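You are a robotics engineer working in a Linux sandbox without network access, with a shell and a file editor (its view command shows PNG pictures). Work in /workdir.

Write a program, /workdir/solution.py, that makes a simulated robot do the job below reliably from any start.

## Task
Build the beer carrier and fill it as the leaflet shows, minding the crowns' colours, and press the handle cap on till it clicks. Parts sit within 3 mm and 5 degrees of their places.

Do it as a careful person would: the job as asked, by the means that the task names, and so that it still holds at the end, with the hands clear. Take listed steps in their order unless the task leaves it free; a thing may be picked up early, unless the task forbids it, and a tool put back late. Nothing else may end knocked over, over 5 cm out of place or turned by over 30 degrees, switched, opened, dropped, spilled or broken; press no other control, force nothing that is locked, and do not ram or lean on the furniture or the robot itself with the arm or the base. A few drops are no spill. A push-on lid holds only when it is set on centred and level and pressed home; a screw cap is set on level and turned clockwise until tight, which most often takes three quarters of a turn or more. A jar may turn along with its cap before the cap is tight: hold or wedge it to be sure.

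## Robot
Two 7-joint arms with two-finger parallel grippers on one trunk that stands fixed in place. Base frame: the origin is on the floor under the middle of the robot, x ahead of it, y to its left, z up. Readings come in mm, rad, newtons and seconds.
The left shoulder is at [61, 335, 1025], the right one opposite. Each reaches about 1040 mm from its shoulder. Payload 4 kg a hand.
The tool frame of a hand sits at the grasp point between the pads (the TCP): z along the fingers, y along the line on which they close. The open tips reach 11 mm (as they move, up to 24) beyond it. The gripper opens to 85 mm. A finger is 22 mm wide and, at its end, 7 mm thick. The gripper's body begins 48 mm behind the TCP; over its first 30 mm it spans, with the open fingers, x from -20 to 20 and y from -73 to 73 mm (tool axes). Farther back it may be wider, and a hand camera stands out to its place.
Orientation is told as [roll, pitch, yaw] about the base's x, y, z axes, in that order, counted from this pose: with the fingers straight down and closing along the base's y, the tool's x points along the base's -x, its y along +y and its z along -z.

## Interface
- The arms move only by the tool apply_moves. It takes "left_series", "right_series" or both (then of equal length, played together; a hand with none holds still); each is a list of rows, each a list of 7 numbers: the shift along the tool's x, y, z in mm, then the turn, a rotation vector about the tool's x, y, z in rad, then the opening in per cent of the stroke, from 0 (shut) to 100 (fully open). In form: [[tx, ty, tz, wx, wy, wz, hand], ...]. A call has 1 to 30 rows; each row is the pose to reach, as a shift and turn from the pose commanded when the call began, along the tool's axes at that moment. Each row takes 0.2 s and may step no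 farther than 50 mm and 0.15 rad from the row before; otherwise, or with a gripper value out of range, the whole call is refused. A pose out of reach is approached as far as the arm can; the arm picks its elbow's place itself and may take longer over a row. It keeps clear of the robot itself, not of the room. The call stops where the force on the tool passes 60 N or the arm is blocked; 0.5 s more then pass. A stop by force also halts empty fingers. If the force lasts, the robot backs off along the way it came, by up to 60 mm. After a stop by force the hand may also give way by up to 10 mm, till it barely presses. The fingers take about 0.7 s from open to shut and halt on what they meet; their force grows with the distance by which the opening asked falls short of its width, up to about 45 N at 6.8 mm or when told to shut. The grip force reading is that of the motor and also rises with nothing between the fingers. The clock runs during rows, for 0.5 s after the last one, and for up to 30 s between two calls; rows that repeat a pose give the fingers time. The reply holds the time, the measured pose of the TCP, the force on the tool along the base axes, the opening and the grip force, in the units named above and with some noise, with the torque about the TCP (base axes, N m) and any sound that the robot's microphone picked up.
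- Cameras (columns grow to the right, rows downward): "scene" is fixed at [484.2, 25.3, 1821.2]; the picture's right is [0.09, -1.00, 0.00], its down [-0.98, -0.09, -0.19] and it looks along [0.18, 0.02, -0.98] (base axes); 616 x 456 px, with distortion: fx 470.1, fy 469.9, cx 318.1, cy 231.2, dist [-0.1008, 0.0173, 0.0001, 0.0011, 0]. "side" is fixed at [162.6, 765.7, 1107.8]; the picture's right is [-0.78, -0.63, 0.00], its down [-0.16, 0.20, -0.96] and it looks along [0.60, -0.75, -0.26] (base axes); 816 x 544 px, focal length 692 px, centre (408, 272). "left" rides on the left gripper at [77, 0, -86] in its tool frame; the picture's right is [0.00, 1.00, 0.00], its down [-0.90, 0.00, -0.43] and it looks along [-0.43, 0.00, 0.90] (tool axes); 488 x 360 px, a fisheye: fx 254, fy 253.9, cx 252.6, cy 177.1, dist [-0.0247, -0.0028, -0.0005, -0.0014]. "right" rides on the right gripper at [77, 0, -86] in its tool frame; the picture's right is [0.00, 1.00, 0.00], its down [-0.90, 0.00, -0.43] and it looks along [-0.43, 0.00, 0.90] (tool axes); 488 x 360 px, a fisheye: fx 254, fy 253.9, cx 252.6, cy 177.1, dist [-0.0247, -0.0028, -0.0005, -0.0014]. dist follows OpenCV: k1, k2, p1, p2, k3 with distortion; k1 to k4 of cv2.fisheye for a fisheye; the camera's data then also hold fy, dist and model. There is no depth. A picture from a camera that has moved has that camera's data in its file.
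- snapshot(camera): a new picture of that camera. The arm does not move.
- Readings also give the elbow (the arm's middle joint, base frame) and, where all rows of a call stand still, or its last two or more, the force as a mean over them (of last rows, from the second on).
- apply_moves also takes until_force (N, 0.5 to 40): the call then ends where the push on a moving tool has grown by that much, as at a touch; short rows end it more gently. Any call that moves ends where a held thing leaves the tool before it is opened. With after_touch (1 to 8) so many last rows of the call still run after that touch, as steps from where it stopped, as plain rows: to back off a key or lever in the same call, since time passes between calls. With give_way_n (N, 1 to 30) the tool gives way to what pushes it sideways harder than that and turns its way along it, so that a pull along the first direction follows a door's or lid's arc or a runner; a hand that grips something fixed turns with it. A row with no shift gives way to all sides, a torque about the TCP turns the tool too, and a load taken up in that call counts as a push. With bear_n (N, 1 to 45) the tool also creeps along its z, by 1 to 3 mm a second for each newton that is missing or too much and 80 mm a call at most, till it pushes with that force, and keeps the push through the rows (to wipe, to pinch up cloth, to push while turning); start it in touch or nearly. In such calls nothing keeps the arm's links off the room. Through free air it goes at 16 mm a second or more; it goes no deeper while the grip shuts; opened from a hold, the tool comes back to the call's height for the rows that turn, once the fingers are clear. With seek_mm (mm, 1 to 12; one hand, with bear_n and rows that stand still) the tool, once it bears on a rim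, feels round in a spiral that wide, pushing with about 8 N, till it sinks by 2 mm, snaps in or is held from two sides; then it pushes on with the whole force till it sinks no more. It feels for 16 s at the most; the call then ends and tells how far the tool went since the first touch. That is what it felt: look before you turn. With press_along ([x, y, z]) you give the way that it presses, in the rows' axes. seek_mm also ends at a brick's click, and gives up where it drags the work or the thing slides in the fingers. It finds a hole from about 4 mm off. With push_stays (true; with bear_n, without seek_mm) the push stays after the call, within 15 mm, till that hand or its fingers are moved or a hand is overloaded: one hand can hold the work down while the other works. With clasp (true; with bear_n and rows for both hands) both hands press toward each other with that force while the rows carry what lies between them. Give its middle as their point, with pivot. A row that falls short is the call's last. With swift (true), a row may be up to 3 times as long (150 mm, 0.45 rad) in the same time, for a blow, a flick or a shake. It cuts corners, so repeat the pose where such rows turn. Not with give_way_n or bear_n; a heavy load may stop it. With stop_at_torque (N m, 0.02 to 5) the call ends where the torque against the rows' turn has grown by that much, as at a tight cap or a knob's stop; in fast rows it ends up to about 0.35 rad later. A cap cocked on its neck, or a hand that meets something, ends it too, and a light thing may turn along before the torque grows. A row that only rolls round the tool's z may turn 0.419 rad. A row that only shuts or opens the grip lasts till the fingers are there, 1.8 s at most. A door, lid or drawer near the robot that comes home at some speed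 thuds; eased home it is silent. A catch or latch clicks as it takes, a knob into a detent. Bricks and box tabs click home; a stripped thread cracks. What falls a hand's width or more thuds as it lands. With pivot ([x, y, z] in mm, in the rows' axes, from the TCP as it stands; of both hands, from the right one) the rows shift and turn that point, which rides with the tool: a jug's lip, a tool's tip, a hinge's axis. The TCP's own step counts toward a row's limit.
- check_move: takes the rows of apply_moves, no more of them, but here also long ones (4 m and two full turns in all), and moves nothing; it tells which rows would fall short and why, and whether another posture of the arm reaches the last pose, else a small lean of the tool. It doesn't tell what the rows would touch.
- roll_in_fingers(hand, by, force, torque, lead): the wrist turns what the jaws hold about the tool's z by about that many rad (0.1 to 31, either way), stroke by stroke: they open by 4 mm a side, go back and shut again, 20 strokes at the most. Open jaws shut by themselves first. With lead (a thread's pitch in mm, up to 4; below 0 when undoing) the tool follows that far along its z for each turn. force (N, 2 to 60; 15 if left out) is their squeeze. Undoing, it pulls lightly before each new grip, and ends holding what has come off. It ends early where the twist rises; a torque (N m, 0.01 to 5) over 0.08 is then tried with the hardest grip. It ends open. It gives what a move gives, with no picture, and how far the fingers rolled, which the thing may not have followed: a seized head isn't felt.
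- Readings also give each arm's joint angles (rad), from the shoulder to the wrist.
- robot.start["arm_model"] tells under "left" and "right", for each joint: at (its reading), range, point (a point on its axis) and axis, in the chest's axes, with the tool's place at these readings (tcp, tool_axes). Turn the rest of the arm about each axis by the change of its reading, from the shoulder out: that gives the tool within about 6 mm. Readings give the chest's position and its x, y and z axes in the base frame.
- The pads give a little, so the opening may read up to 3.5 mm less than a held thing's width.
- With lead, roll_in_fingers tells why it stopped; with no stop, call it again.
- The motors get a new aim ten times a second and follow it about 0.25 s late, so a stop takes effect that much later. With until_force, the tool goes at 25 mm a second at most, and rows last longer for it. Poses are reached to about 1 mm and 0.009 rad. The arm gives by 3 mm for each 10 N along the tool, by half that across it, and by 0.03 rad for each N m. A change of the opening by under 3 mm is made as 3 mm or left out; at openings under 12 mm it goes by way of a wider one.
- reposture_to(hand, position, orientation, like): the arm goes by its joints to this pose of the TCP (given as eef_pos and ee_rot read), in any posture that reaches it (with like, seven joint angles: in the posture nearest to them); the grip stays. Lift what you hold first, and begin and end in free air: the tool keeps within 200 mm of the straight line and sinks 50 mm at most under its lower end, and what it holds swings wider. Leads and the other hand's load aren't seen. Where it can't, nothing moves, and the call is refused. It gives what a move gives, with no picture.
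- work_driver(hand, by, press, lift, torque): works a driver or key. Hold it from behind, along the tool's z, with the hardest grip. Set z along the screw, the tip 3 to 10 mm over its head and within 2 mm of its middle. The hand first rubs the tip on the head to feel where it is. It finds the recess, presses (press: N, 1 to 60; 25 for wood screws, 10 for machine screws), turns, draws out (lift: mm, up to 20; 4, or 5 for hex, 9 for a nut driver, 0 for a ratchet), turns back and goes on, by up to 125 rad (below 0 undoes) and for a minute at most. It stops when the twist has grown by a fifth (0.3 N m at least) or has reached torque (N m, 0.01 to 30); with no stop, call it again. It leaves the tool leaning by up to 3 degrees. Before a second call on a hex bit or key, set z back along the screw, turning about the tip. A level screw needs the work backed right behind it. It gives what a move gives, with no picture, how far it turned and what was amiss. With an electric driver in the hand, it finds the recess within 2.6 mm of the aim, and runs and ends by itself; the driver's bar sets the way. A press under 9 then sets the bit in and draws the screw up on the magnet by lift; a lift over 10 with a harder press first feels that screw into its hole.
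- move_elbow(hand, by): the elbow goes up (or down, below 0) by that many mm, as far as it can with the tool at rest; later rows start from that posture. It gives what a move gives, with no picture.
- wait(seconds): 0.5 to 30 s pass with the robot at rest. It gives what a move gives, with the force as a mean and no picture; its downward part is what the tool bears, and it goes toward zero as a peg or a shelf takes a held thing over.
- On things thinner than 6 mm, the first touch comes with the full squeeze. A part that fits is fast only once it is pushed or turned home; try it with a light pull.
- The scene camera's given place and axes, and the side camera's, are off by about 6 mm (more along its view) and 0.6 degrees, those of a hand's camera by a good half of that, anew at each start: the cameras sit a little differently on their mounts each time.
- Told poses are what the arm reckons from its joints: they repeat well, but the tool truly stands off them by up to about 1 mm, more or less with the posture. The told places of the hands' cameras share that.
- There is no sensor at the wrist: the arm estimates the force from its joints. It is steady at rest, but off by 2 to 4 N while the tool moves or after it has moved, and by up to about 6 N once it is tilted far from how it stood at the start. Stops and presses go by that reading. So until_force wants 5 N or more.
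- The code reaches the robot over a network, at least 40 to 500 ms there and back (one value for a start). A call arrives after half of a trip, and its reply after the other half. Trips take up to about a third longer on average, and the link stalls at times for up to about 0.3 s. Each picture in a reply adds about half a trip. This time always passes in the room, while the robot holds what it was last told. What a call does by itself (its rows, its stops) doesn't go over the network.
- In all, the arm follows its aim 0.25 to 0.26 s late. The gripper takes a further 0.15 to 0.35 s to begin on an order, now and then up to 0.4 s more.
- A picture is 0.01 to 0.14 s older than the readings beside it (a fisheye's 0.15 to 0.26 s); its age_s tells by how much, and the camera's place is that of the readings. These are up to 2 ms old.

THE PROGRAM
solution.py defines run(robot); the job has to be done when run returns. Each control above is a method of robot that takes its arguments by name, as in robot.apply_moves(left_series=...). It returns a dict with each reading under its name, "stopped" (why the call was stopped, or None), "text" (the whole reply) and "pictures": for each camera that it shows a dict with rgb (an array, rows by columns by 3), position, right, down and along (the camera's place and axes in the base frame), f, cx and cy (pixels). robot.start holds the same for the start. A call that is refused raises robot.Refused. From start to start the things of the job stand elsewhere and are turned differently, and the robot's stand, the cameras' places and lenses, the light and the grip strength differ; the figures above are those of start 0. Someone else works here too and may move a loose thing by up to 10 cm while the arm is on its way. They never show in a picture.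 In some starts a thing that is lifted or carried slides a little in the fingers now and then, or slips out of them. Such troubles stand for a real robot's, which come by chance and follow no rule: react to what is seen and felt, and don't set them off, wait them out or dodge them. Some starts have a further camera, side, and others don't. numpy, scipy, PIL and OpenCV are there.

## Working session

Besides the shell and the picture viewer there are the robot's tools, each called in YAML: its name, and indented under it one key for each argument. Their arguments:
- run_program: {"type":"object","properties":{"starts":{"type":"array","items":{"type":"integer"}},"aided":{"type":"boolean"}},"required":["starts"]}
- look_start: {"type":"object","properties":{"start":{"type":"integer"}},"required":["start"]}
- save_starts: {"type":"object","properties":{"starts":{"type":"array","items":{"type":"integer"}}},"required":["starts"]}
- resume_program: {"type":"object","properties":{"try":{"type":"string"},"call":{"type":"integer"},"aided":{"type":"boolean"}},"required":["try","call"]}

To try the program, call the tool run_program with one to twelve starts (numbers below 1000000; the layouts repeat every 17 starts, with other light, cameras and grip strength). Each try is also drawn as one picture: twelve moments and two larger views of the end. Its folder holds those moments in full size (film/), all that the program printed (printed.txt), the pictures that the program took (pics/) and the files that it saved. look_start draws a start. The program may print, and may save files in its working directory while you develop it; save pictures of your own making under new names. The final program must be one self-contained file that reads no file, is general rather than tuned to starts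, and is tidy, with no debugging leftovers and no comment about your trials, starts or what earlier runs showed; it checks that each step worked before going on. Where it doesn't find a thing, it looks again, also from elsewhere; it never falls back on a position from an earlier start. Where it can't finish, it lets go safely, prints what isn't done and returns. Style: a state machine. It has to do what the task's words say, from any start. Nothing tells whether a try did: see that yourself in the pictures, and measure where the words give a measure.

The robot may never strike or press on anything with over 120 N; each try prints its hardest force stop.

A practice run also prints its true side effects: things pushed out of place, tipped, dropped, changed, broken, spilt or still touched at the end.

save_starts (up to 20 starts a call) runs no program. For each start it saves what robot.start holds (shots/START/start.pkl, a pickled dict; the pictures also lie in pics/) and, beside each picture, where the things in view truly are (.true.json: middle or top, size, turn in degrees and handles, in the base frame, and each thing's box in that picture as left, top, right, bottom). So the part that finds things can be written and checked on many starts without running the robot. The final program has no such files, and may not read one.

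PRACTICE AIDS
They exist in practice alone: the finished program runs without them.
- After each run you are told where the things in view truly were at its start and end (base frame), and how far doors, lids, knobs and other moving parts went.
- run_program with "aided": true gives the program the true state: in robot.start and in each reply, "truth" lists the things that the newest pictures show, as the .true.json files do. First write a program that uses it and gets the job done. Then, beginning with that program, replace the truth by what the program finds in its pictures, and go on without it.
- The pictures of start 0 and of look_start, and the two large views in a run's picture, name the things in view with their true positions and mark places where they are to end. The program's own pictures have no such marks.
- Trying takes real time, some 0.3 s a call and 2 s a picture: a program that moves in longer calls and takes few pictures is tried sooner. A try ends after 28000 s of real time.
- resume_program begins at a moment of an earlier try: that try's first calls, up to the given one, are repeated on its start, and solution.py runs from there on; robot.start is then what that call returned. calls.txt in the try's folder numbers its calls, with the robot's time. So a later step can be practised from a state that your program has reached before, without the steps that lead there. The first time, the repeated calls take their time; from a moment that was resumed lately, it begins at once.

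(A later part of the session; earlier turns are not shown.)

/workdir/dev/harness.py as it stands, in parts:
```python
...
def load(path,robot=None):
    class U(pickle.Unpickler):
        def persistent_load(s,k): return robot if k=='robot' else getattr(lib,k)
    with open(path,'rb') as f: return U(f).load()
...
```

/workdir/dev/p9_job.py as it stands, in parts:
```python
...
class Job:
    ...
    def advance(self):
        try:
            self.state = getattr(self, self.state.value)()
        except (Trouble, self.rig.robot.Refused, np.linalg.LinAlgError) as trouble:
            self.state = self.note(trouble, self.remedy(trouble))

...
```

```bash
cd /workdir/runs; grep -E "^==|PRINT|RETRIEVE|plan |placed|  cpu|Trace" 015_start37/log.txt | cut -c1-170 | awk 'NR>78' | head -40; grep -c . 015_start37/log.txt; tail -12 015_start37/log.txt | cut -c1-200
```

```text
  plan far side rail left part 3 grip [1] margin 2.5 cost 0.9
== fetch @280 t667 far side rail
== carry @288 t689 far side rail
== align @290 t695 far side rail
== lower @296 t705 far side rail
== release @297 t711 far side rail
== check @299 t716 far side rail
  placed far side rail [-0.0 0.2 0.7 | 0.3 0.1 -0.2] floor [603.12  21.7  740.24] rpy [ 0.03 -0.02 -0.07]
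== choose @302 t717 
  plan near side rail left part 2 grip [1] margin 2.5 cost 0.8
== fetch @302 t717 near side rail
== carry @309 t736 near side rail
== align @314 t753 near side rail
== lower @323 t773 near side rail
== release @324 t779 near side rail
== check @326 t784 near side rail
  placed near side rail [0.3 -0.5 0.1 | -0.1 -0.0 0.2] floor [602.91  21.48 740.3 ] rpy [ 0.01 -0.01 -0.19]
== choose @329 t785 
  plan right cross divider left part 5 grip [4] margin 2.5 cost 1.4
== fetch @329 t785 right cross divider
== carry @337 t806 right cross divider
== align @342 t825 right cross divider
== lower @349 t843 right cross divider
== release @350 t850 right cross divider
== check @352 t854 right cross divider
  placed right cross divider [-0.1 0.3 -0.1 | 0.3 -0.1 0.1] floor [603.38  20.33 740.24] rpy [ 0.07 -0.01 -0.06]
== choose @355 t855 
  cpu 30
  plan left cross divider, held out left part 6 grip [0] margin 0.5 cost 1.7
== fetch @355 t855 left cross divider, held out
== carry @363 t904 left cross divider, held out
== choose @365 t916 
== carry @365 t916 left cross divider, held out
== choose @366 t938 
== carry @366 t938 left cross divider, held out
== choose @367 t959 
== carry @367 t959 left cross divider, held out
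== choose @368 t990 
== carry @368 t990 left cross divider, held out
== choose @369 t1021 
2604
== choose @1072 t12110 
== carry @1072 t12110 left cross divider, held out
  #1073 repos l t12123 [ 651.    51.4 1125.4] F [2.0, -1.5, -1.8] M [-0.16, -0.02, -0.14] gap 6.1   
== choose @1073 t12123 
  #1074 repos l t12144 [704.9 196.7 899.5] F [1.4, -1.4, -1.6] M [0.13, 0.05, 0.25] gap 6.1   
  #1075 apply l t12150 [704.9 197.2 819. ] F [0.4, -1.0, -1.7] M [0.31, 0.16, 0.21] gap 6.1 rows 30 [-30.5  -0.4 113.7] {'until_force': 8} STOP stopped in row 23 (left hand): the force on the tool cha
  #1076 apply l t12151 [704.8 197.2 819.1] F [0.7, -0.5, -1.7] M [0.03, 0.03, 0.08] gap 22.1 rows 2 [0. 0. 0.]  
  #1077 apply l t12153 [693.  196.  863.5] F [1.8, -1.8, -2.0] M [0.17, 0.12, 0.14] gap 22.1 rows 6 [  0.   0. -45.]  
  #1078 repos l t12157 [ 369.3  429.9 1100.2] F [2.4, -2.4, -1.9] M [0.28, 0.4, 0.06] gap 22.1   
  #1079 repos r t12164 [ 387.1 -282.1 1110.6] F [3.2, 2.0, -0.2] M [-0.12, 0.53, 0.32] gap 85.1   
  #1080 repos r t12167 [ 369.9 -429.8 1100.4] F [3.0, 2.9, -1.8] M [-0.29, 0.35, 0.24] gap 85.1   
PRINT Not done: left cross divider, long divider, yellow bottle of the far row, black bottle of the far row, red bottle of the far row, red bottle of the near row, black bottle of the near row, yellow
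```

```bash
cd /workdir/dev; cat p5_arms.py
```

```text
# ----------------------------------------------------------------------------
# Arms: kinematics, clearance and moves
# ----------------------------------------------------------------------------

class Trouble(Exception):
    """A step did not work as it should; it may be tried again."""


class Lost(Trouble):
    """A thing is not where it was."""

    def __init__(self, thing, how="is not where it was"):
        super().__init__(f"the {thing.name} {how}")
        self.thing = thing


class Slipped(Lost):
    """The thing in the hand has left it."""


class NoWay(Trouble):
    """An arm finds no clear way to where it is wanted."""


def euler_rotation(axis, angles):
    return Rotation.from_euler(axis, np.reshape(angles, (-1, 1))).as_matrix()


class Kinematics:
    """The seven-joint arm; every method takes many postures or poses at once."""

    def __init__(self, start, hand):
        model, chest = start["arm_model"][hand], np.array(start["chest position"])
        self.home, self.limits = np.array(model["at"]), np.array(model["range"])
        self.points, self.axes = np.array(model["point"]) + chest, unit(np.array(model["axis"]))
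        self.tool = pose(np.array(model["tcp"]) + chest,
                         Rotation.from_matrix(np.array(model["tool_axes"]).T).as_matrix())
        self.cross = np.cross(self.axes[:, None], np.eye(3)).transpose(0, 2, 1)
        tool, points, axes = (a[0] for a in self.forward(np.zeros((1, 7))))
        self.senses = np.sign(axes[:, 1] + axes[:, 2])
        self.shoulder, self.stretched = points[1], tool[:3, :3]
        self.upper, self.fore, self.hand = np.diff([points[1, 2], points[3, 2], points[5, 2], tool[2, 3]])

    def forward(self, postures):
        """Tool poses, and a point on each joint's axis with that axis."""
        count = len(postures)
        rotation, origin = np.tile(np.eye(3), (count, 1, 1)), np.zeros((count, 3))
        points, axes = np.empty((count, 7, 3)), np.empty((count, 7, 3))
        for i in range(7):
            points[:, i], axes[:, i] = rotation @ self.points[i] + origin, rotation @ self.axes[i]
            angle = (postures[:, i] - self.home[i])[:, None, None]
            k = self.cross[i]
            rotation = rotation @ (np.eye(3) + np.sin(angle) * k + (1 - np.cos(angle)) * (k @ k))
            origin = points[:, i] - rotation @ self.points[i]
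        tools = np.tile(np.eye(4), (count, 1, 1))
        tools[:, :3, :3], tools[:, :3, 3] = rotation @ self.tool[:3, :3], rotation @ self.tool[:3, 3] + origin
        return tools, points, axes

    def reach(self, postures, goal, rounds=3):
        """Move the joints as little as it takes to the goal, as the arm itself does; also tells success."""
        for done in range(rounds + 1):
            tools, points, axes = self.forward(postures)
            turns = Rotation.from_matrix(goal[:3, :3] @ tools[:, :3, :3].transpose(0, 2, 1)).as_rotvec()
            miss = np.c_[(goal[:3, 3] - tools[:, :3, 3]) / 300, turns]
            if done < rounds:
                slopes = np.concatenate([np.cross(axes, tools[:, None, :3, 3] - points) / 300, axes], 2)
                gram = slopes.transpose(0, 2, 1) @ slopes + 2e-4 * np.eye(6)
                postures = postures + (slopes @ np.linalg.solve(gram, miss[..., None]))[..., 0]
        inside = ((postures > self.limits[:, 0] + 0.06) & (postures < self.limits[:, 1] - 0.06)).all(1)
        return postures, inside & (np.linalg.norm(miss, axis=1) < 0.004)

    def spans(self, goal):
        """Whether the wrist lies within the arm's span for this tool pose."""
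        return 200 < np.linalg.norm(goal[:3, 3] - self.hand * goal[:3, 2] - self.shoulder) < self.upper + self.fore - 14

    def postures(self, goal):
        """Postures for a tool pose with the elbow on the upper side, the easiest first, and their strain."""
        if not self.spans(goal):
            return np.zeros((0, 7)), np.zeros(0)
        wrist = goal[:3, 3] - self.hand * goal[:3, 2]
        span = np.linalg.norm(wrist - self.shoulder)
        way = (wrist - self.shoulder) / span
        along = (span ** 2 + self.upper ** 2 - self.fore ** 2) / (2 * span)
        above = unit(UP - way[2] * way)
        swivel = np.radians([0, 15, -15, 30, -30, 45, -45, 65, -65])
        upper = along * way + math.sqrt(self.upper ** 2 - along ** 2) * (
            np.cos(swivel)[:, None] * above + np.sin(swivel)[:, None] * np.cross(way, above))
        q = np.zeros((len(swivel), 7))
        ahead = np.where(upper @ (way * [1, 1, 0]) < 0, -1, 1)
        q[:, 0] = np.arctan2(ahead * upper[:, 1], ahead * upper[:, 0])
        q[:, 1] = ahead * np.arccos(upper[:, 2] / self.upper)
        frame = euler_rotation("z", q[:, 0]) @ euler_rotation("y", q[:, 1])
        fore = np.einsum("nij,ni->nj", frame, (span * way - upper) / self.fore)
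        q[:, 2], q[:, 3] = np.arctan2(fore[:, 1], fore[:, 0]), np.arccos(np.clip(fore[:, 2], -1, 1))
        frame = frame @ euler_rotation("z", q[:, 2]) @ euler_rotation("y", q[:, 3])
        rest = frame.transpose(0, 2, 1) @ goal[:3, :3] @ self.stretched.T
        q[:, 4] = np.arctan2(rest[:, 1, 2], rest[:, 0, 2])
        q[:, 5] = np.arccos(np.clip(rest[:, 2, 2], -1, 1))
        q[:, 6] = np.arctan2(rest[:, 2, 1], -rest[:, 2, 0])
        q = np.vstack([q, q * [1, 1, 1, 1, 1, -1, 1] + [0, 0, 0, 0, np.pi, 0, np.pi]])
        q, reached = self.reach(wrap(q * self.senses, 2 * np.pi), goal)
        room = np.minimum(q - self.limits[:, 0], self.limits[:, 1] - q)
        strain = (np.tile(swivel, 2) ** 2 + 0.08 * q[:, 4] ** 2 + 0.3 * q[:, 2] ** 2
                  + 8 * (np.maximum(0.45 - room, 0) ** 2).sum(1)
                  + 10 * (np.maximum([0.7, 0.4] - np.abs(q[:, [3, 5]]), 0) ** 2).sum(1))
        order = [i for i in np.argsort(strain) if reached[i]]
        return q[order], strain[order]


def between(a, b, share):
    return a @ nudge(offset(a, b) * share)


def stations(poses, step):
    """Poses along the straight ways through the given ones, without the first."""
    found = []
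    for a, b in zip(poses, poses[1:]):
        way = offset(a, b)
        turn_step = np.clip(step / 150, 0.02, 0.12)
        count = max(1, math.ceil(np.linalg.norm(way[:3]) / step), math.ceil(np.linalg.norm(way[3:]) / turn_step))
        found += [a @ nudge(way * (i + 1) / count) for i in range(count)]
    return found


def placed(balls, poses):
    """The balls (rows of centre and radius) at each of the poses."""
    poses = np.asarray(poses)
    centres = balls[:, :3] @ poses[:, :3, :3].transpose(0, 2, 1) + poses[:, None, :3, 3]
    return np.c_[centres.reshape(-1, 3), np.tile(balls[:, 3], len(poses))]


def crowding(things, balls):
    """The least gap between things and balls (rows of centre and radius), told up to 30 mm."""
    return min([thing.clearance(balls) for thing in things] + [30.0])


class Arm:
    """One arm of the rig with its hand, and what that holds."""

    def __init__(self, rig, name, side):
        self.rig, self.name, self.side = rig, name, side
        self.kinematics = Kinematics(rig.reading, name)
        self.opening = min(100.0, self.gap / 0.85)
        self.aim = self.tool
        self.hand = Thing(name + " hand", gripper_solid(round(self.gap)), self.tool)
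        self.mount = Mount(View(rig.reading["pictures"][name]), self.tool)
        self.held, self.width = None, 0.0

    @property
    def tool(self):
        axes = Rotation.from_euler("xyz", self.rig.reading[self.name + "_ee_rot"]).as_matrix() @ TOOL_AT_REST
        return pose(self.rig.reading[self.name + "_eef_pos"], axes)

    @property
    def posture(self):
        return np.array(self.rig.reading[self.name + "_joint angles"], float)

    @property
    def gap(self):
        return self.rig.reading[self.name + "_finger_gap"]

    @property
    def force(self):
        return np.array(self.rig.reading[self.name + "_wrist_force"], float)

    @property
    def other(self):
        return self.rig.left if self is self.rig.right else self.rig.right

    # -- clearance --

    def balls(self, postures, gap=None, tools=None):
        """Balls that cover the hand and the arm in each posture."""
        reckoned, joints, _ = self.kinematics.forward(postures)
        tools = reckoned if tools is None else tools
        balls = [placed(gripper_balls(round(self.gap if gap is None else gap)), tools)]
        shares = np.linspace(0, 1, 9)[:, None, None]
        for a, b in ((5, 3), (3, 1)):
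            centres = joints[:, a] * (1 - shares) + joints[:, b] * shares
            radii = np.broadcast_to(np.where(shares == 0, 66.0, 56.0), centres.shape[:2] + (1,))
            balls.append(np.concatenate([centres, radii], 2).reshape(-1, 4))
        return np.vstack(balls)

    def obstacles(self, spare=()):
        carried = self.hand.family
        return [thing for thing in self.rig.things if thing not in carried and thing not in spare]

    def apart(self, balls, posture):
        """The least gap between the balls and the other arm in a posture, less a margin."""
        theirs = self.other.balls(posture[None])
        theirs = np.vstack([theirs[theirs[:, 3] > 12], placed(FINGER_HULL, self.other.kinematics.forward(posture[None])[0])])
        near = ((balls[:, :3] > theirs[:, :3].min(0) - 160) & (balls[:, :3] < theirs[:, :3].max(0) + 160)).all(1)
        if not near.any():
            return 30.0
        return (cdist(balls[near, :3], theirs[:, :3]) - balls[near, 3:] - theirs[:, 3]).min() - 10

    def clearance(self, postures):
        """The least gap that the arm and its load leave in these postures, even if that slides down a little."""
        balls = self.balls(postures)
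        if self.held is not None:
            tools = self.kinematics.forward(postures)[0] @ inverse(self.tool)
            load = placed(self.held.solid.skin, tools @ self.held.pose)
            balls = np.vstack([balls, load, load - (0, 0, 18, 0)])
        return min(crowding(self.obstacles(), balls), self.apart(balls, self.other.posture))

    def follow(self, posture, tools):
        """The postures that take the tool through the poses by small steps; None if it can't."""
        path = [posture[None]]
        for tool in tools[1:]:
            following, reached = self.kinematics.reach(path[-1], tool, 2)
            if not reached[0] or np.abs(following - path[-1]).max() > 0.3:
                return None
            path.append(following)
        return np.vstack(path)

    def options(self, ways, gap=None, spare=(), margin=2.0, beside=(), near=None):
        """Yield cost, index and first posture of each way (a cost and poses to pass) that is clear, best first.

        The other arm counts only in the postures given as beside."""
        things, near = self.obstacles(spare), self.posture if near is None else near
        hand = gripper_balls(round(self.gap if gap is None else gap))
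        ranked, paths = [], {}
        for index, (cost, poses) in enumerate(ways):
            if poses[0][2, 2] < 0.15 and all(self.kinematics.spans(t) for t in poses):
                paths[index] = np.array([poses[0]] + stations(poses, 12.0))
                room = crowding(things, placed(hand, paths[index]))
                if room >= margin:
                    cost += 1.5 / (room - margin + 1)
                    ranked += [(cost + strain + 0.25 * np.abs(posture - near).max(), index, posture)
                               for posture, strain in zip(*self.kinematics.postures(poses[0]))]
        for cost, index, posture in sorted(ranked, key=lambda entry: entry[0]):
            postures = self.follow(posture, paths[index])
            if postures is not None:
                balls = self.balls(postures, gap, paths[index])
                if crowding(things, balls) >= margin and all(self.apart(balls, other) >= margin for other in beside):
                    yield cost, index, posture

    def route(self, goal, margin=12.0, wide=False):
        """Postures that lead to the goal posture by moves of the joints, or None."""
        ends = [self.posture, goal]
        levels = [min(margin, self.clearance(q[None]) - 1.5) for q in ends]
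        if self.passable(*ends, *levels, margin):
            return goal[None]
        vias = itertools.chain(self.detours(*ends), self.scatter(*ends) if wide else ())
        nodes = np.array(ends + [q for q in vias if self.clearance(q[None]) > margin])
        places = self.kinematics.forward(nodes)[0][:, :3, 3]
        lengths = cdist(nodes, nodes, "chebyshev") + cdist(places, places) / 500 + 0.35
        lengths += (self.held is not None) * np.clip((TABLE_FRONT + 30 - places[:, 0]) / 60, 0, 1.5)
        lengths[0, 1] = np.inf
        checked = set()
        for _ in range(1200 if wide else 300):
            total, before = dijkstra(lengths, indices=0, return_predecessors=True)
            if not np.isfinite(total[1]):
                break
            chain = [1]
            while chain[0] != 0:
                chain.insert(0, before[chain[0]])
            for a, b in sorted(zip(chain, chain[1:]), key=min):
                first, last = (levels[i] if i < 2 else margin for i in (a, b))
                if (a, b) not in checked and not self.passable(nodes[a], nodes[b], first, last, margin):
                    lengths[a, b] = np.inf
                    break
                checked.add((a, b))
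            else:
                return nodes[chain[1:]]
        return None

    def scatter(self, first, last):
        """Postures strewn round the way between two others, with the hand slanted much as it is at the ends."""
        chance = np.random.default_rng(0)
        ends = self.kinematics.forward(np.array([first, last]))[0]
        for share in np.linspace(-0.3, 1.3, 90).clip(0, 1):
            like = first + share * (last - first)
            via = self.kinematics.forward(like[None])[0][0]
            lean = np.cross(via[:3, :3] @ between(*ends, share)[2, :3], UP)
            via[:3, :3] = Rotation.from_rotvec(lean + chance.normal(0, (0.06, 0.06, 0.25))).as_matrix() @ via[:3, :3]
            via[:3, 3] = between(*ends, share)[:3, 3] + chance.uniform((-200, -90, -60), (60, 90, 220)) * chance.uniform(0.3, 1.2)
            postures, strain = self.kinematics.postures(via)
            if len(postures):
                yield postures[(np.abs(postures - like).sum(1) + 0.3 * strain).argmin()]

    def detours(self, first, last):
        """Postures above, behind and between two others."""
        ends = self.kinematics.forward(np.array([first, last]))[0]
        vias = []
        for like, end in zip((first, last), ends):
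            vias += [(like, shift(x, 0, z) @ end) for x, z in (
                (0, 50), (0, 115), (-20, 165), (-60, 60), (-60, 190), (-150, 240), (-140, 10), (-130, -140))]
            vias += [(like, end @ shift(z=-70)), (like, shift(z=70) @ end @ shift(z=-120))]
        for share in (0.25, 0.5, 0.75):
            like = first + share * (last - first)
            middle = self.kinematics.forward(like[None])[0][0]
            middle[:3, 3] = between(*ends, share)[:3, 3]
            if self.held is not None:
                lean = np.cross(middle[:3, :3] @ between(*ends, share)[2, :3], UP)
                middle[:3, :3] = Rotation.from_rotvec(lean).as_matrix() @ middle[:3, :3]
            vias += [(like, shift(x, 0, z) @ middle) for x, z in ((0, 30), (-60, 120), (-150, 200), (-170, 0), (-150, -90))]
        for like, via in vias:
            postures, strain = self.kinematics.postures(via)
            if len(postures):
                yield postures[(np.abs(postures - like).sum(1) + 0.3 * strain).argmin()]

    def passable(self, a, b, first, last, margin):
        """Whether the joints may go straight from a to b; near the ends smaller gaps will do."""
        coarse = self.kinematics.forward(a + np.linspace(0, 1, 9)[:, None] * (b - a))[0]
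        places = coarse[:, :3, 3]
        straight = places[0] + np.linspace(0, 1, 9)[:, None] * (places[-1] - places[0])
        if np.linalg.norm(places - straight, axis=1).max() > 150 or places[:, 2].min() < straight[:, 2].min() - 35:
            return False
        if self.held is not None:
            ups = (coarse @ self.held.seat)[:, :3, :3].transpose(0, 2, 1) @ UP
            swing = np.arccos(np.clip(ups @ ups[[0, -1]].T, -1, 1))
            if swing.sum(1).max() > swing[0, 1] + 0.45:
                return False
        length = np.linalg.norm(np.diff(places, axis=0), axis=1).sum() + 120 * np.abs(b - a).max()
        shares = np.linspace(0, 1, int(length / 14) + 3)
        path = a + shares[:, None] * (b - a)
        zones = np.where(shares * length < 45, 0, np.where((1 - shares) * length < 45, 2, 1))
        return all(self.clearance(path[zones == zone]) >= least
                   for zone, least in ((1, margin), (0, min(first, last)), (2, last)) if (zones == zone).any())

    # -- moves --

    def travel(self, ways, gap=None, spare=(), margin=2.0, thorough=True):
        """Go to the beginning of the best of the ways that is clear; returns its index."""
        options = list(itertools.islice(self.options(ways, gap, spare, margin, [self.other.posture]), 8))
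        for wide in (False, True) if thorough else (False,):
            for _, index, posture in options[:4] if wide else options:
                chain = self.route(posture, wide=wide)
                if chain is not None:
                    goals = list(self.kinematics.forward(chain)[0][:-1]) + [ways[index][1][0]]
                    if all(self.swing(goal, like) for goal, like in zip(goals, chain)):
                        return index
        raise NoWay(f"the {self.name} arm finds no clear way")

    def swing(self, goal, like, halvings=3):
        """Go by the joints to a pose, in smaller parts if the robot refuses the whole; tells whether it went."""
        try:
            self.rig.call("reposture_to", hand=self.name, position=goal[:3, 3].tolist(),
                          orientation=roll_pitch_yaw(goal[:3, :3] @ TOOL_AT_REST), like=like.tolist())
        except self.rig.robot.Refused:
            middle = (self.posture + like) / 2
            return (halvings > 0 and self.swing(self.kinematics.forward(middle[None])[0][0], middle, halvings - 1)
                    and self.swing(goal, like, halvings - 1))
        arrived = np.linalg.norm(self.tool[:3, 3] - goal[:3, 3]) < 4 and not self.rig.reading["stopped"]
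        self.aim = goal if arrived else self.tool
        self.check_hold()
        if not arrived:
            self.line(shift(z=25) @ self.aim, step=5, until_force=20)
            raise Trouble(f"the {self.name} arm was stopped on its way")
        return True

    def rows(self, poses):
        return {self.name + "_series": [offset(self.aim, t).tolist() + [self.opening] for t in poses]}

    def line(self, *goals, step=20.0, **guard):
        """Move straight through the poses, by step mm a row; tells whether the move ran to its end."""
        ahead = stations([self.aim, *goals], step)
        while ahead:
            poses, ahead = ahead[:30], ahead[30:]
            stopped = self.rig.call("apply_moves", **self.rows(poses), **guard)["stopped"]
            self.aim = self.got_to(poses) if stopped else poses[-1]
            self.check_hold()
            if stopped:
                return False
        return True

    def got_to(self, poses):
        """The pose commanded after a stop: on the way, as far along as the tool got."""
        way = np.array([self.aim] + stations([self.aim, *poses], 0.1))
        misses = np.linalg.norm(way[:, :3, 3] - self.tool[:3, 3], axis=1)
        best = (misses + 100 * np.linalg.norm(way[:, :3, :3] - self.tool[:3, :3], axis=(1, 2))).argmin()
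        return way[best] if misses[best] < 4 else self.tool

    def open_to(self, gap):
        if abs(gap - 0.85 * self.opening) > 0.5 or abs(gap - self.gap) > 3:
            self.opening = min(100.0, gap / 0.85)
            self.rig.call("apply_moves", **self.rows([self.aim] * 2))

    def check_hold(self):
        if self.held is not None and self.gap < self.width - 4.0:
            thing, self.held = self.held, None
            raise Slipped(thing, f"slipped out of the {self.name} hand")


class Rig:
    """The robot, its newest readings and the things that are known to be round it."""

    def __init__(self, robot):
        self.robot, self.reading = robot, robot.start
        self.arms = self.left, self.right = Arm(self, "left", 1), Arm(self, "right", -1)
        self.things = []
        self.at_rest, self.snaps = True, 0

    def call(self, control, **arguments):
        self.reading = getattr(self.robot, control)(**arguments)
        self.at_rest = control == "wait"
        self.snaps += any(line.startswith("heard") and ("snap" in line or "click" in line)
                          for line in self.reading["text"].splitlines())
        for arm in self.arms:
            arm.hand.solid = gripper_solid(round(arm.gap))
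            arm.hand.move_to(arm.tool)
        return self.reading

    def together(self, goals):
        """Move both hands a short way at once."""
        rows = {}
        for arm, goal in goals.items():
            rows.update(arm.rows([between(arm.aim, goal, share) for share in (0.5, 1.0, 1.0)]))
        stopped = self.call("apply_moves", **rows)["stopped"]
        for arm, goal in goals.items():
            arm.aim = arm.tool if stopped else goal

    def rest(self):
        if not self.at_rest:
            self.call("wait", seconds=0.5)

    def view(self, arm):
        self.rest()
        picture = self.robot.snapshot(camera=arm.name)["pictures"][arm.name]
        view = View(picture, arm.mount)
        view.hands = [Thing(each.hand.name, each.hand.solid, each.tool) for each in self.arms]
        return view
```

```bash
cd /workdir/dev; cat p8_plans.py; cat p2_solids.py
```

```text
# ----------------------------------------------------------------------------
# Planning: which arm takes which part, and by which grip
# ----------------------------------------------------------------------------

Plan = collections.namedtuple("Plan", "cost arm part grip step margin")
Pick = collections.namedtuple("Pick", "cost arm part grip posture")
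SPARE_SPOTS = ((140, 0), (140, -35), (140, 35), (130, -95), (130, 95))


def first(options):
    """The first of the options as a list, which is empty if there is none."""
    return list(itertools.islice(options, 1))


class Planner:
    """Plans for one step that keep a margin to all things."""

    def __init__(self, scene, step, parts, margin):
        self.scene, self.step, self.parts, self.margin = scene, step, parts, margin
        self.arms, self.picked = scene.rig.arms, {}

    @classmethod
    def best(cls, scene, step, parts):
        """The usual hand and the straight way come first, then the other hand and ways round; tight ways come last."""
        planners = [cls(scene, step, parts, margin) for margin in (2.5, 0.5, -1.0, -4.0)]
        for planner in planners[:2]:
            if plan := planner.straight(step.hands) or step.kind is PEGS and planner.by_the_table():
                return plan
        for planner in planners:
            if plan := planner.straight(planner.hands) or (
                    planner.by_the_other_hand() if step.kind in FLAT_KINDS else planner.by_the_table()):
                return plan
        raise NoWay(f"there is no way to fit the {step.name}")

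    @property
    def hands(self):
        return self.step.hands if self.step.kind in (PEGS, HANDLES, CAPS) else BOTH

    def ways_to(self, arm, part, grips, beside=()):
        """The picks of a part that lies free, or that the other arm holds out in the posture given as beside."""
        return [Pick(grip.cost + cost, arm, part, grip, posture) for grip in grips for cost, _, posture in first(arm.options(
            part.ways(grip, bool(beside)), grip.width + part.kind.slack, [part], self.margin, beside))]

    def picks(self, hands):
        """The ways in which these hands can take one of the parts, or have it already; the best first."""
        for arm in self.arms:
            if arm.name in hands and arm.name not in self.picked:
                self.picked[arm.name] = [pick for part in self.parts for pick in self.picks_of(arm, part)]
        return sorted((pick for name in hands for pick in self.picked[name]), key=lambda pick: pick.cost)

    def picks_of(self, arm, part):
        if arm.held is part:
            return [Pick(0, arm, part, Grip(0, inverse(part.seat), arm.width), arm.posture)]
        if arm.held and arm.held.kind is not part.kind:
            return []
        return self.ways_to(arm, part, part.grips, [arm.other.posture] if arm.other.held is part else [])

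    def ways_on(self, pick, step):
        """Cost, index and posture of the best way from a pick to a step's seat, as a list of one or none."""
        return first(pick.arm.options(step.ways(self.scene.floor, inverse(pick.grip.tool)),
                                      pick.grip.width + step.kind.slack, [pick.part], self.margin, near=pick.posture))

    def cheapest(self, hands, step):
        plans = [Plan(pick.cost + cost, pick.arm, pick.part, pick.grip, step, self.margin)
                 for pick in self.picks(hands) for cost, _, _ in self.ways_on(pick, step)]
        return min(plans, key=lambda plan: plan.cost, default=None)

    def straight(self, hands):
        return self.cheapest(hands, self.step)

    def by_the_table(self, stances=(0, 90)):
        """Set the part down behind the carrier, upright or else lying, so that it can be taken as the step needs."""
        scene, kind = self.scene, self.step.kind
        others = [thing for thing in scene.things + [scene.leaflet] if thing not in self.parts]
        for stance, yaw, (x, y) in itertools.product(stances, (90, 65, 115, 0, -90, 180), SPARE_SPOTS):
            stop = Step(f"{self.step.name}, set on the table", kind, BOTH,
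                        upright((x, y, 0), yaw) @ kind.solid.standing(turn("x", stance)), shift(z=35))
            stand_in = Part(kind, None, scene.floor.pose @ stop.seat, astray=stance > 0)
            if crowding(others, placed(kind.solid.skin, [stand_in.pose])) > 12 and (plan := self.cheapest(BOTH, stop)):
                onward = Planner(scene, self.step, [stand_in], self.margin)
                if onward.straight(self.hands) or stance and onward.by_the_table((0,)):
                    return plan
        return None

    def by_the_other_hand(self):
        """Hold the part out above the carrier, so that the other hand can take it as the step needs."""
        floor, kind = self.scene.floor, self.step.kind
        meeting = apply(floor.pose, (40, 0, 275 + np.linalg.norm(kind.solid.half)))
        for grips in (kind.grips, kind.pinches) if self.picks(BOTH) else ():
            serving = {arm: [grip for grip in grips if self.ways_on(Pick(0, arm, None, grip, None), self.step)] for arm in self.arms}
            for pick, tilt, azimuth, spin in itertools.product(self.picks(BOTH)[:16], (45, 70, 20), (60, 90, 30), (0, 90, -90, 180)):
                place = hand_pose((0, 0, 0), -azimuth * pick.arm.side, tilt) @ turn("z", spin) @ inverse(pick.grip.tool)
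                stand_in = Part(kind, None, shift(*meeting - apply(place, kind.solid.centre)) @ place)
                offer, taker = Offer(self.step, inverse(floor.pose) @ stand_in.pose), pick.arm.other
                for cost, _, posture in self.ways_on(pick, offer):
                    if self.ways_to(taker, stand_in, serving[taker], [posture]):
                        return Plan(pick.cost + cost, pick.arm, pick.part, pick.grip, offer, self.margin)
        return None
# ----------------------------------------------------------------------------
# Solids: every thing is a union of extruded or turned outlines
# ----------------------------------------------------------------------------

ALONG_Z = np.eye(3)
ALONG_Y = np.array([[1.0, 0, 0], [0, 0, -1], [0, 1, 0]])
ALONG_X = np.array([[0.0, 0, 1], [1, 0, 0], [0, 1, 0]])


class Outline:
    """A flat shape with holes."""

    def __init__(self, border, holes=()):
        self.rings = [self.wound(border, 1)] + [self.wound(hole, -1) for hole in holes]
        self.starts = np.vstack(self.rings)
        self.sides = np.vstack([np.roll(ring, -1, 0) - ring for ring in self.rings])

    @staticmethod
    def wound(ring, sense):
        ring = np.array(ring, float)
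        following = np.roll(ring, -1, 0)
        area = np.sum(ring[:, 0] * following[:, 1] - ring[:, 1] * following[:, 0])
        return ring if area * sense > 0 else ring[::-1]

    def encloses(self, flat):
        rel = flat[:, None] - self.starts
        spans = (rel[..., 1] < 0) != (rel[..., 1] < self.sides[:, 1])
        left = (self.sides[:, 0] * rel[..., 1] - self.sides[:, 1] * rel[..., 0]) * self.sides[:, 1] > 0
        return (spans & left).sum(1) % 2 == 1

    def distance(self, flat):
        """Signed distance of points, below zero inside."""
        rel = flat[:, None] - self.starts
        along = np.clip((rel * self.sides).sum(-1) / (self.sides ** 2).sum(-1), 0, 1)
        gap = np.linalg.norm(rel - along[..., None] * self.sides, axis=-1).min(1)
        return np.where(self.encloses(flat), -gap, gap)

    def meets(self, first, way):
        """Which of the segments touch the shape."""
        rel = self.starts - first[:, None]
        det = way[:, None, 0] * self.sides[:, 1] - way[:, None, 1] * self.sides[:, 0]
        det[np.abs(det) < 1e-9] = 1e-9
        on_way = (rel[..., 0] * self.sides[:, 1] - rel[..., 1] * self.sides[:, 0]) / det
        on_side = (rel[..., 0] * way[:, None, 1] - rel[..., 1] * way[:, None, 0]) / det
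        crosses = ((on_way > 0) & (on_way < 1) & (on_side >= 0) & (on_side <= 1)).any(1)
        return crosses | self.encloses(first + way / 2)


def edge_samples(a, b, first, second, sharp, spacing):
    """Rows of point, direction, both faces' normals and whether the edge is sharp."""
    length = np.linalg.norm(b - a)
    trim = 1.0 if length > 6 else 0.0
    count = int(max(1, round((length - 2 * trim) / (spacing if length > 25 else spacing / 2))))
    steps = trim + (np.arange(count) + 0.5) * (length - 2 * trim) / count
    return np.c_[a + np.outer(steps, (b - a) / length), np.tile(np.r_[(b - a) / length, first, second, sharp], (count, 1))]


def through_box(box, points, eye):
    """The sight lines from the points to the eye, and at which shares of them they enter and leave the box."""
    ray = eye - points
    ray[np.abs(ray) < 1e-6] = 1e-6
    limits = (box[:, None] - points) / ray
    return ray, np.maximum(limits.min(0).max(1), 0), np.minimum(limits.max(0).min(1), 1)


class Shape:
    """Part of a solid; its axes map its own (u, v, depth) to the solid's."""

    def blocks(self, points, eye):
        """Which sight lines from the points to the eye pass through the shape."""
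        local = points @ self.axes
        ray, enter, leave = through_box(self.box, local, eye @ self.axes)
        hit = leave > enter
        if hit.any():
            hit[hit] = self.meets(local[hit] + ray[hit] * enter[hit, None], ray[hit] * (leave - enter)[hit, None])
        return hit

    def edges(self, spacing):
        rows = np.vstack([edge_samples(*edge, spacing) for edge in self.lines()])
        rows[:, :12] = (rows[:, :12].reshape(-1, 3) @ self.axes.T).reshape(-1, 12)
        return rows


class Prism(Shape):
    """An outline extruded from low to high."""

    def __init__(self, border, low, high, axes=ALONG_Z, holes=()):
        self.outline, self.low, self.high, self.axes = Outline(border, holes), low, high, axes
        self.box = np.array([np.r_[self.outline.starts.min(0), low], np.r_[self.outline.starts.max(0), high]])

    def distance(self, points):
        local = points @ self.axes
        across = self.outline.distance(local[:, :2])
        deep = np.maximum(self.low - local[:, 2], local[:, 2] - self.high)
        return np.hypot(np.maximum(across, 0), np.maximum(deep, 0)) + np.minimum(np.maximum(across, deep), 0)

    def meets(self, first, way):
        return self.outline.meets(first[:, :2], way[:, :2])

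    def lines(self):
        for ring in self.outline.rings:
            sides = unit(np.roll(ring, -1, 0) - ring)
            normals = np.c_[sides[:, 1], -sides[:, 0], np.zeros(len(ring))]
            for i, corner in enumerate(ring):
                following = ring[(i + 1) % len(ring)]
                yield np.r_[corner, self.low], np.r_[following, self.low], normals[i], -UP, 1
                yield np.r_[corner, self.high], np.r_[following, self.high], normals[i], UP, 1
                yield (np.r_[corner, self.low], np.r_[corner, self.high], normals[i - 1], normals[i],
                       normals[i - 1] @ normals[i] < 0.5)


class Turned(Shape):
    """A profile of (radius, depth) from the axis round to the axis, turned about it."""

    FACETS = 32

    def __init__(self, profile, axes=ALONG_Z):
        self.profile, self.outline, self.axes = np.array(profile, float), Outline(mirrored(profile)), axes
        (_, low), (radius, high) = self.profile.min(0), self.profile.max(0)
        self.box = np.array([[-radius, -radius, low], [radius, radius, high]])

    @staticmethod
    def flat(local):
        return np.c_[np.hypot(local[:, 0], local[:, 1]), local[:, 2]]

    def distance(self, points):
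        return self.outline.distance(self.flat(points @ self.axes))

    def meets(self, first, way):
        along = first[:, None] + np.linspace(0.03, 0.97, 12)[:, None] * way[:, None]
        return self.outline.encloses(self.flat(along.reshape(-1, 3))).reshape(len(first), -1).any(1)

    def lines(self):
        sides = unit(np.diff(self.profile, axis=0))
        normals = np.c_[sides[:, 1], -sides[:, 0]]

        def spun(flat, facet):
            angle = facet * 2 * math.pi / self.FACETS
            return np.array([flat[0] * math.cos(angle), flat[0] * math.sin(angle), flat[1]])

        for facet in range(self.FACETS):
            for i, (corner, following) in enumerate(zip(self.profile, self.profile[1:])):
                if i > 0:
                    yield (spun(corner, facet), spun(corner, facet + 1), spun(normals[i - 1], facet + 0.5),
                           spun(normals[i], facet + 0.5), normals[i - 1] @ normals[i] < 0.5)
                if abs(corner[1] - following[1]) > 2.5 and min(corner[0], following[0]) > 0:
                    yield (spun(corner, facet), spun(following, facet), spun(normals[i], facet - 0.5),
                           spun(normals[i], facet + 0.5), 0)


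class Solid:
    """A union of shapes; crisp tells from their points which edges show well in pictures."""

    def __init__(self, shapes, spacing=4.0, crisp=None):
        self.shapes, self.spacing, self.crisp = shapes, spacing, crisp
        corners = np.vstack([shape.box @ shape.axes.T for shape in shapes])
        self.box = np.array([corners.min(0), corners.max(0)])
        self.centre, self.half = self.box.mean(0), (self.box[1] - self.box[0]) / 2

    def edges(self):
        """Edge samples, without the seams where two shapes join."""
        kept = []
        for shape in self.shapes:
            rows = shape.edges(self.spacing)
            for other in self.shapes:
                for sense in (1, -1) if other is not shape else ():
                    rows = rows[other.distance(rows[:, :3] + 0.2 * sense * (rows[:, 6:9] - rows[:, 9:12])) > -0.1]
            kept.append(rows)
        rows = np.vstack(kept)
        return rows if self.crisp is None else rows[self.crisp(*rows[:, :3].T)]

    def skin(self):
        """A few points, as balls without size, that stand for the solid where it is carried."""
        points = np.vstack([shape.edges(10.0)[:, :3] for shape in self.shapes])
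        points = points[np.unique(np.floor(points / 9), axis=0, return_index=True)[1]]
        return np.c_[points, np.zeros(len(points))]

    def standing(self, stance):
        """The pose in which the solid, turned by a stance, stands on the origin."""
        x, y, _ = apply(stance, self.centre)
        return shift(-x, -y, -apply(stance, self.skin[:, :3])[:, 2].min()) @ stance

    def distance(self, points):
        return np.min([shape.distance(points) for shape in self.shapes], 0)

    def blocks(self, points, eye):
        _, enter, leave = through_box(self.box, points, eye)
        hit = leave > enter
        if hit.any():
            hit[hit] = np.any([shape.blocks(points[hit], eye) for shape in self.shapes], 0)
        return hit


class Thing:
    """A solid at a pose, and where it is expected: within its play of a seat on its anchor."""

    def __init__(self, name, solid, place=None):
        self.name, self.solid, self.pose = name, solid, np.eye(4) if place is None else place
        self.anchor, self.riders, self.hints = None, [], []
        self.seat, self.play, self.pivot = self.pose, np.zeros(6), np.eye(4)

    def rest_on(self, anchor, seat, play, pivot=np.eye(4)):
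        """Without an anchor the seat is in the base frame; the play holds along and about the pivot's axes."""
        if self.anchor is not None:
            self.anchor.riders.remove(self)
        self.anchor, self.seat, self.play, self.pivot = anchor, seat, np.array(play, float), pivot
        if anchor is not None:
            anchor.riders.append(self)
        return self

    @property
    def expected(self):
        return self.seat if self.anchor is None else self.anchor.pose @ self.seat

    @property
    def centre(self):
        return apply(self.pose, self.solid.centre)

    @property
    def family(self):
        return [self] + [thing for rider in self.riders for thing in rider.family]

    def move_to(self, place):
        change = place @ inverse(self.pose)
        for thing in self.family:
            moved = change @ thing.pose
            thing.pose = pose(moved[:3, 3], Rotation.from_matrix(moved[:3, :3]).as_matrix())

    def put(self, place):
        """Move it to a place and expect it there from now on, with its riders in their seats."""
        self.move_to(place)
        for rider in self.family[1:]:
            rider.pose = rider.expected
        self.seat = self.pose if self.anchor is None else inverse(self.anchor.pose) @ self.pose

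    def blocks(self, points, eye):
        back = inverse(self.pose)
        return self.solid.blocks(apply(back, points), apply(back, eye))

    def clearance(self, balls, within=30.0):
        """The least gap to any of the balls (rows of centre and radius), told up to a limit."""
        local = apply(inverse(self.pose), balls[:, :3])
        box = self.solid.box
        rough = np.linalg.norm(np.maximum(np.maximum(box[0] - local, local - box[1]), 0), axis=1) - balls[:, 3]
        near = rough < within
        return min(within, (self.solid.distance(local[near]) - balls[near, 3]).min()) if near.any() else within


def rectangle(u0, u1, v0, v1):
    return [(u0, v0), (u1, v0), (u1, v1), (u0, v1)]


def circle(radius, u=0.0, v=0.0, corners=32):
    angles = np.arange(corners) * 2 * np.pi / corners
    return np.c_[u + radius * np.cos(angles), v + radius * np.sin(angles)]


def mirrored(half):
    return list(half) + [(-u, v) for u, v in reversed(half) if u != 0]


def block(x0, x1, y0, y1, z0, z1):
    return Prism(rectangle(x0, x1, y0, y1), z0, z1)
```

```bash
cd /workdir/dev; cat p6_kit.py; cat > mem.py <<'E'
import sys,resource,time,tracemalloc
import harness
from harness import *
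def rss(): return resource.getrusage(resource.RUSAGE_SELF).ru_maxrss/1024
print('imports',rss())
class R:
    Refused=KeyError
    def __getattr__(s,n): raise SystemExit(f'call {n} rss {rss():.0f} cpu {time.process_time():.1f}')
j=load('/workdir/runs/015_start48/ck/0057.pkl',R()); print(j.state,rss())
j.advance(); print(j.state,rss(),time.process_time())
j.arm.open_to=lambda g:None
j.advance()
E
OMP_NUM_THREADS=1 python mem.py
```

```text
# ----------------------------------------------------------------------------
# How the parts are handled, and the leaflet's steps
# ----------------------------------------------------------------------------

# Of each kind: its usual grips, grips for when it lies anyhow (pinches), how much wider the fingers open (slack),
# how far it is lifted off its tray, how it can be out of its seat (play), and from how far above that seat it can
# only go home (engaged).
Kind = collections.namedtuple("Kind", "name solid symmetries grips pinches slack lift play engaged")
Grip = collections.namedtuple("Grip", "cost tool width")

HALF_TURNS = [np.eye(4), turn("z", 180)]
SPINS = [turn("z", degrees) for degrees in range(0, 360, 20)]
ROLLS = [turn("x", degrees) for degrees in range(0, 360, 12)]
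CLOSING = {"x": turn("z", 90), "y": np.eye(4), "z": turn("x", 90)}

IN_HOLDER = (1.5, 0.4, 0.3, 0.005, 0.002, 0.004)
STANDING = (3.0, 3.0, 0.3, 0.002, 0.002, 0.05)
IN_HAND = (1.5, 0.25, 1.5, 0.005, 0.025, 0.005)
ROD_IN_HAND = (1.5, 0.4, 1.5, 0.005, 0.025, 0.02)
HELD_OUT = (3.0, 3.0, 3.0, 0.01, 0.025, 0.01)
FITTED = (0.35, 0.35, 0.25, 0.004, 0.002, 0.003)
TUMBLED = (8, 8, 8, 0.08, 0.08, 0.08)
OUT_OF_SIGHT = shift(z=-3000)


def tip_reach(tilt):
    """How far the fingertips' leading corner lies ahead of the TCP, measured level."""
    return 22 * math.sin(math.radians(tilt)) + 11 * math.cos(math.radians(tilt))


def top_grips(places, height, tilts, best, width):
    return [Grip(abs(tilt - best) / 30 + 0.2 * i, hand_pose((x, 0, height), 0, tilt), width)
            for i, x in enumerate(places) for tilt in tilts]


def peg_grips():
    """Beside a panel a peg is held by its narrow sides, leaning away; elsewhere its faces will do."""
    leaning = [Grip((tilt - 4) / 30, hand_pose((0, tip_reach(tilt) - 2.5, 46.5), 90, -tilt), 22) for tilt in (28, 34, 40)]
    return leaning + top_grips((0,), 49, (0, 15, 30, 45), 30, 12)


def pinch_grips(solid, *spots):
    """Grips from all round. A spot is a point, the axis of closing, the width and how far the tips may reach beyond."""
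    grips = []
    for (point, axis, width, depths), side, lean in itertools.product(spots, (0, 90, 180, 270), range(-45, 46, 15)):
        length, slant = 11 + linkage(width)[0], math.radians(lean)
        ahead, corner = length * math.sin(slant) - 0.15 * lean, length * math.cos(slant) + 11 * abs(math.sin(slant))
        for depth in depths:
            tool = shift(*point) @ CLOSING[axis] @ turn("y", side) @ shift(-ahead, 0, depth - corner) @ turn("y", lean)
            balls = placed(gripper_balls(round(width + 7)), [tool @ shift(z=-back) for back in (0, 25)])
            if (solid.distance(balls[:, :3]) > balls[:, 3]).all():
                grips += [Grip(1.5 + (1 + abs(lean) / 10) / depth, tool @ flip, width) for flip in HALF_TURNS]
    return grips


def board_kind(name, solid, grips):
    end = solid.half[0]
    pinches = pinch_grips(solid, ((end - 22, 0, 30), "z", 60, (1.6, 9)), ((10, 0, 30), "z", 60, (1.6, 9)),
                          ((end - 12, 0, 30), "y", 6, (10,)), ((end - 42, 0, 49), "y", 6, (9,)), ((end - 42, 0, 11), "y", 6, (9,)))
    return Kind(name, solid, HALF_TURNS, grips, pinches, 16, 75, (0.7, 0.5, 3, 0.01, 0.02, 0.004), 25)


FLOORS = Kind("floor", FLOOR, HALF_TURNS, [
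    Grip(abs(tilt) / 40, hand_pose((x, 117 + 0.2 * abs(tilt), 31), azimuth, tilt), 30) for x in (TENON_X, -TENON_X)
    for azimuth, tilt in ((-90, 5), (-90, 20), (-90, 35), (90, -10), (90, -30))], [], 20, 0, LOOSE, 0)
PANELS = Kind("end panel", PANEL, HALF_TURNS, top_grips((0,), 232, (12, 20, 28, 36), 20, 9),
              pinch_grips(PANEL, ((0, 0, 190), "x", 69, (3.1, 9)), ((0, 0, 228), "y", 9, (16,)), ((72, 0, 50), "y", 9, (14,))),
              13, 45, (0.5, 3, 0.5, 0.02, 0.003, 0.015), 0)
RAILS = board_kind("side rail", RAIL, top_grips((0, -12), 54, (5, 15, 25), 15, 6))
CROSS_DIVIDERS = board_kind("cross divider", CROSS_DIVIDER, top_grips((-30, -36), 56, (15, 25, 35), 25, 6))
LONG_DIVIDERS = board_kind("long divider", LONG_DIVIDER, top_grips((0, -9), 54, (0, 10, 18), 10, 6))
PEGS = Kind("peg", PEG, HALF_TURNS, peg_grips(),
            pinch_grips(PEG, ((0, 0, 37), "x", 22, (4.6,)), ((0, 0, 37), "y", 12, (7,)), ((0, 0, 23.5), "z", 47, (4.6,)),
                        ((0, 0, 7), "x", 12, (4.6,)), ((0, 0, 15), "y", 12, (3,))),
            11, 60, (0.6, 0.6, 3, 0.015, 0.015, 0.015), 13)
BOTTLES = Kind("bottle", BOTTLE, SPINS, top_grips((0,), 167, (0, 12, 24, 36), 12, 28),
               pinch_grips(BOTTLE, ((0, 0, 80), "x", 55, (13,))), 22, 35, (2, 2, 2, 0.005, 0.005, 0.001), 30)
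HANDLES = Kind("handle", HANDLE, ROLLS,
               [Grip(abs(tilt - 10) / 30, hand_pose((-3 - tip_reach(tilt), 0, 9), 0, tilt), 30) for tilt in (0, 10, 20, 30)],
               pinch_grips(HANDLE, ((85, 0, 0), "y", 18, (8,))), 14, 45, (3, 0.5, 0.5, 0.001, 0.003, 0.003), 0)
CAPS = Kind("cap", CAP, SPINS, top_grips((0,), 27, (0, 12), 0, 30), pinch_grips(CAP, ((0, 0, 12), "x", 30, (9,))),
            16, 45, (0.7, 0.7, 3, 0.015, 0.015, 0.001), 0)
FLAT_KINDS = (PANELS, RAILS, CROSS_DIVIDERS, LONG_DIVIDERS)


class Part(Thing):
    """A thing that the hands move; it is astray once it has been dropped or knocked over."""

    def __init__(self, kind, anchor=None, seat=np.eye(4), play=LOOSE, astray=False):
        super().__init__(kind.name, kind.solid)
        self.kind, self.colour, self.astray, self.last_seen = kind, None, astray, None
        self.pose = self.rest_on(anchor, seat, play).expected

    @property
    def grips(self):
        return self.kind.grips + (self.kind.pinches if self.astray else [])

    def lift(self, grip):
        """A part astray is lifted so high that it is free even if it swings down."""
        return 60 + 1.7 * np.linalg.norm(grip.tool[:3, 3] - self.solid.centre) if self.astray else self.kind.lift

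    def ways(self, grip, handed=False):
        """The hand's ways to the part and up with it, one for each symmetry; the fingers grow longer as they shut."""
        growth = linkage(grip.width)[0] - linkage(grip.width + self.kind.slack)[0]
        grasps, lift = [self.pose @ symmetry @ grip.tool for symmetry in self.kind.symmetries], 0 if handed else self.lift(grip)
        return [(0, [grasp @ shift(z=-50), grasp @ shift(z=growth), shift(z=lift) @ grasp]) for grasp in grasps]

    def relabel(self, symmetry):
        """Describe the same body by axes that are turned by one of its symmetries."""
        self.pose, self.seat, self.pivot = self.pose @ symmetry, self.seat @ symmetry, inverse(symmetry) @ self.pivot

    def set_down(self, place, play=STANDING):
        """Expect the part by itself at a place, with a play that holds along the base frame's axes."""
        self.rest_on(None, place, play, pose(self.solid.centre, place[:3, :3].T)).put(place)

    def write_off(self):
        """Count the part as missing."""
        self.last_seen, self.astray = self.pose, True
        self.set_down(OUT_OF_SIGHT)

    def slips(self):
        """Poses into which the held part may have slid down, or swung round the pads under its weight."""
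        pads = self.anchor.pose @ shift(z=8)
        lever = self.centre - pads[:3, 3]
        hang = math.degrees(math.atan2(np.cross(UP, lever) @ pads[:3, 1], -lever[2]))
        swings = np.sign(hang) * np.arange(0, abs(hang) + 0.1, 7) if np.linalg.norm(lever) > 25 else [0]
        return [shift(z=-drop) @ pads @ turn("y", swing) @ inverse(pads) @ self.pose
                for drop in (0, 7, 14, 21, 28) for swing in swings]


class Step:
    """One part's way into its seat, as poses in the floor's frame.

    At some of them (looks) its hold is measured, with the other hand at a vantage: a point, a distance, an azimuth
    and a tilt. A step without a vantage only sets the part aside, for a later step that may have it as its source."""

    def __init__(self, name, kind, hands, seat, *leads, vantage=None, looks=(1,), colour=None, source=None):
        self.name, self.kind, self.hands, self.colour, self.source = name, kind, hands, colour, source
        self.way, self.symmetries = [lead @ seat for lead in leads] + [seat], kind.symmetries
        self.vantage, self.looks, self.aside = vantage, looks if vantage else (), not vantage
        self.part = None

    @property
    def seat(self):
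        return self.way[-1]

    def ways(self, floor, hold):
        """The hand's ways to the seat and back out, one for each symmetry of the part."""
        ways = [[floor.pose @ place @ symmetry @ inverse(hold) for place in self.way] for symmetry in self.symmetries]
        return [(0, poses + [poses[-1] @ shift(z=-45)]) for poses in ways]

    def shortfall(self, place):
        """How far the foot of a part at this place has yet to go along the last stretch of the way."""
        foot = self.kind.solid.box * (1, 0, 0) * (self.kind is not PANELS)
        return ((apply(place, foot) - apply(self.seat, foot)) @ unit((self.way[-2] - self.seat)[:3, 3])).max()


class Offer(Step):
    """The part is held out for the other hand to take."""

    def __init__(self, step, place):
        super().__init__(f"{step.name}, held out", step.kind, BOTH, place)
        self.symmetries = step.symmetries[:1]


LEFT, RIGHT, BOTH = ("left",), ("right",), ("left", "right")


def leaflet_steps():
    """The leaflet's steps; before them two pegs go to the left, where the panels will not be in their way."""
    ends, sides = (("right", -1), ("left", 1)), (("far", 1), ("near", -1))
    crowns = {"far": ("yellow", "black", "red"), "near": ("red", "black", "yellow")}
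    into_slots, from_the_front = (shift(z=95), shift(z=68)), ((0, 0, 100), 240, 15, 75)
    ready = {(side, "left"): Step(f"peg for the {side} left hole", PEGS, BOTH, spot, shift(z=35))
             for side, spot in (("far", shift(148, 120)), ("near", upright((165, 15, 0), 15)))}
    steps = list(ready.values())
    steps += [Step(f"{end} end panel", PANELS, LEFT, shift(0, y * PANEL_Y), *(shift(0, 42 * y, z) for z in (42, 14, 1)),
                   vantage=((0, y * PANEL_Y, 100), 290, 35, 70), looks=(0, 1)) for end, y in ends]
    steps += [Step(f"{side} {end} peg", PEGS, (end,), shift(x * TENON_X, y * PEG_Y, 5),
                   shift(0, 12 * y, 52), shift(0, 4 * y, 27), shift(z=23),
                   vantage=((x * TENON_X, y * PEG_Y, 30), 190, -28, 75), source=ready.get((side, end)))
              for end, y in ends for side, x in sides]
    steps += [Step(f"{side} side rail", RAILS, LEFT, upright((x * RAIL_X, 0, BOARD_Z), 90), *into_slots, vantage=from_the_front)
              for side, x in sides]
    steps += [Step(f"{end} cross divider", CROSS_DIVIDERS, LEFT, shift(0, y * CROSS_Y, BOARD_Z), *into_slots,
                   vantage=((0, y * CROSS_Y, 110), 240, 42, 70)) for end, y in ends]
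    steps += [Step("long divider", LONG_DIVIDERS, LEFT, upright((0, 0, BOARD_Z), 90),
                   *(shift(x, 0, z) @ turn("z", yaw) for x, z, yaw in ((-75, 98, 20), (-75, 72, 20), (0, 70, 20), (0, 68, 0))),
                   vantage=from_the_front, looks=(1, 2))]
    steps += [Step(f"{colour} bottle of the {side} row", BOTTLES, RIGHT, shift(x * RAIL_X / 2, y, FLOOR_TOP),
                   shift(x=-110 - x * RAIL_X / 2, y=-0.15 * y, z=98), shift(z=86),
                   vantage=((x * RAIL_X / 2, y / 2, 140), 290, 30, 80), looks=(0, 1), colour=colour)
              for side, x in sides for colour, y in zip(crowns[side], (65.9, 0, -65.9))]
    steps += [Step("handle", HANDLES, LEFT, upright((0, PANEL_Y + 4.6, HANDLE_Z), -90), shift(y=243),
                   vantage=((0, 90, HANDLE_Z), 190, 20, 70), looks=(0,))]
    steps += [Step("handle cap", CAPS, RIGHT, shift(0, -PANEL_Y - 7.3, HANDLE_Z) @ turn("x", 90), shift(y=-30),
                   vantage=from_the_front, looks=(0,))]
    return steps
imports 87.5546875
State.CHOOSE 87.5546875
State.FETCH 88.4375 0.919861262
fetch: the left arm can't get there
```

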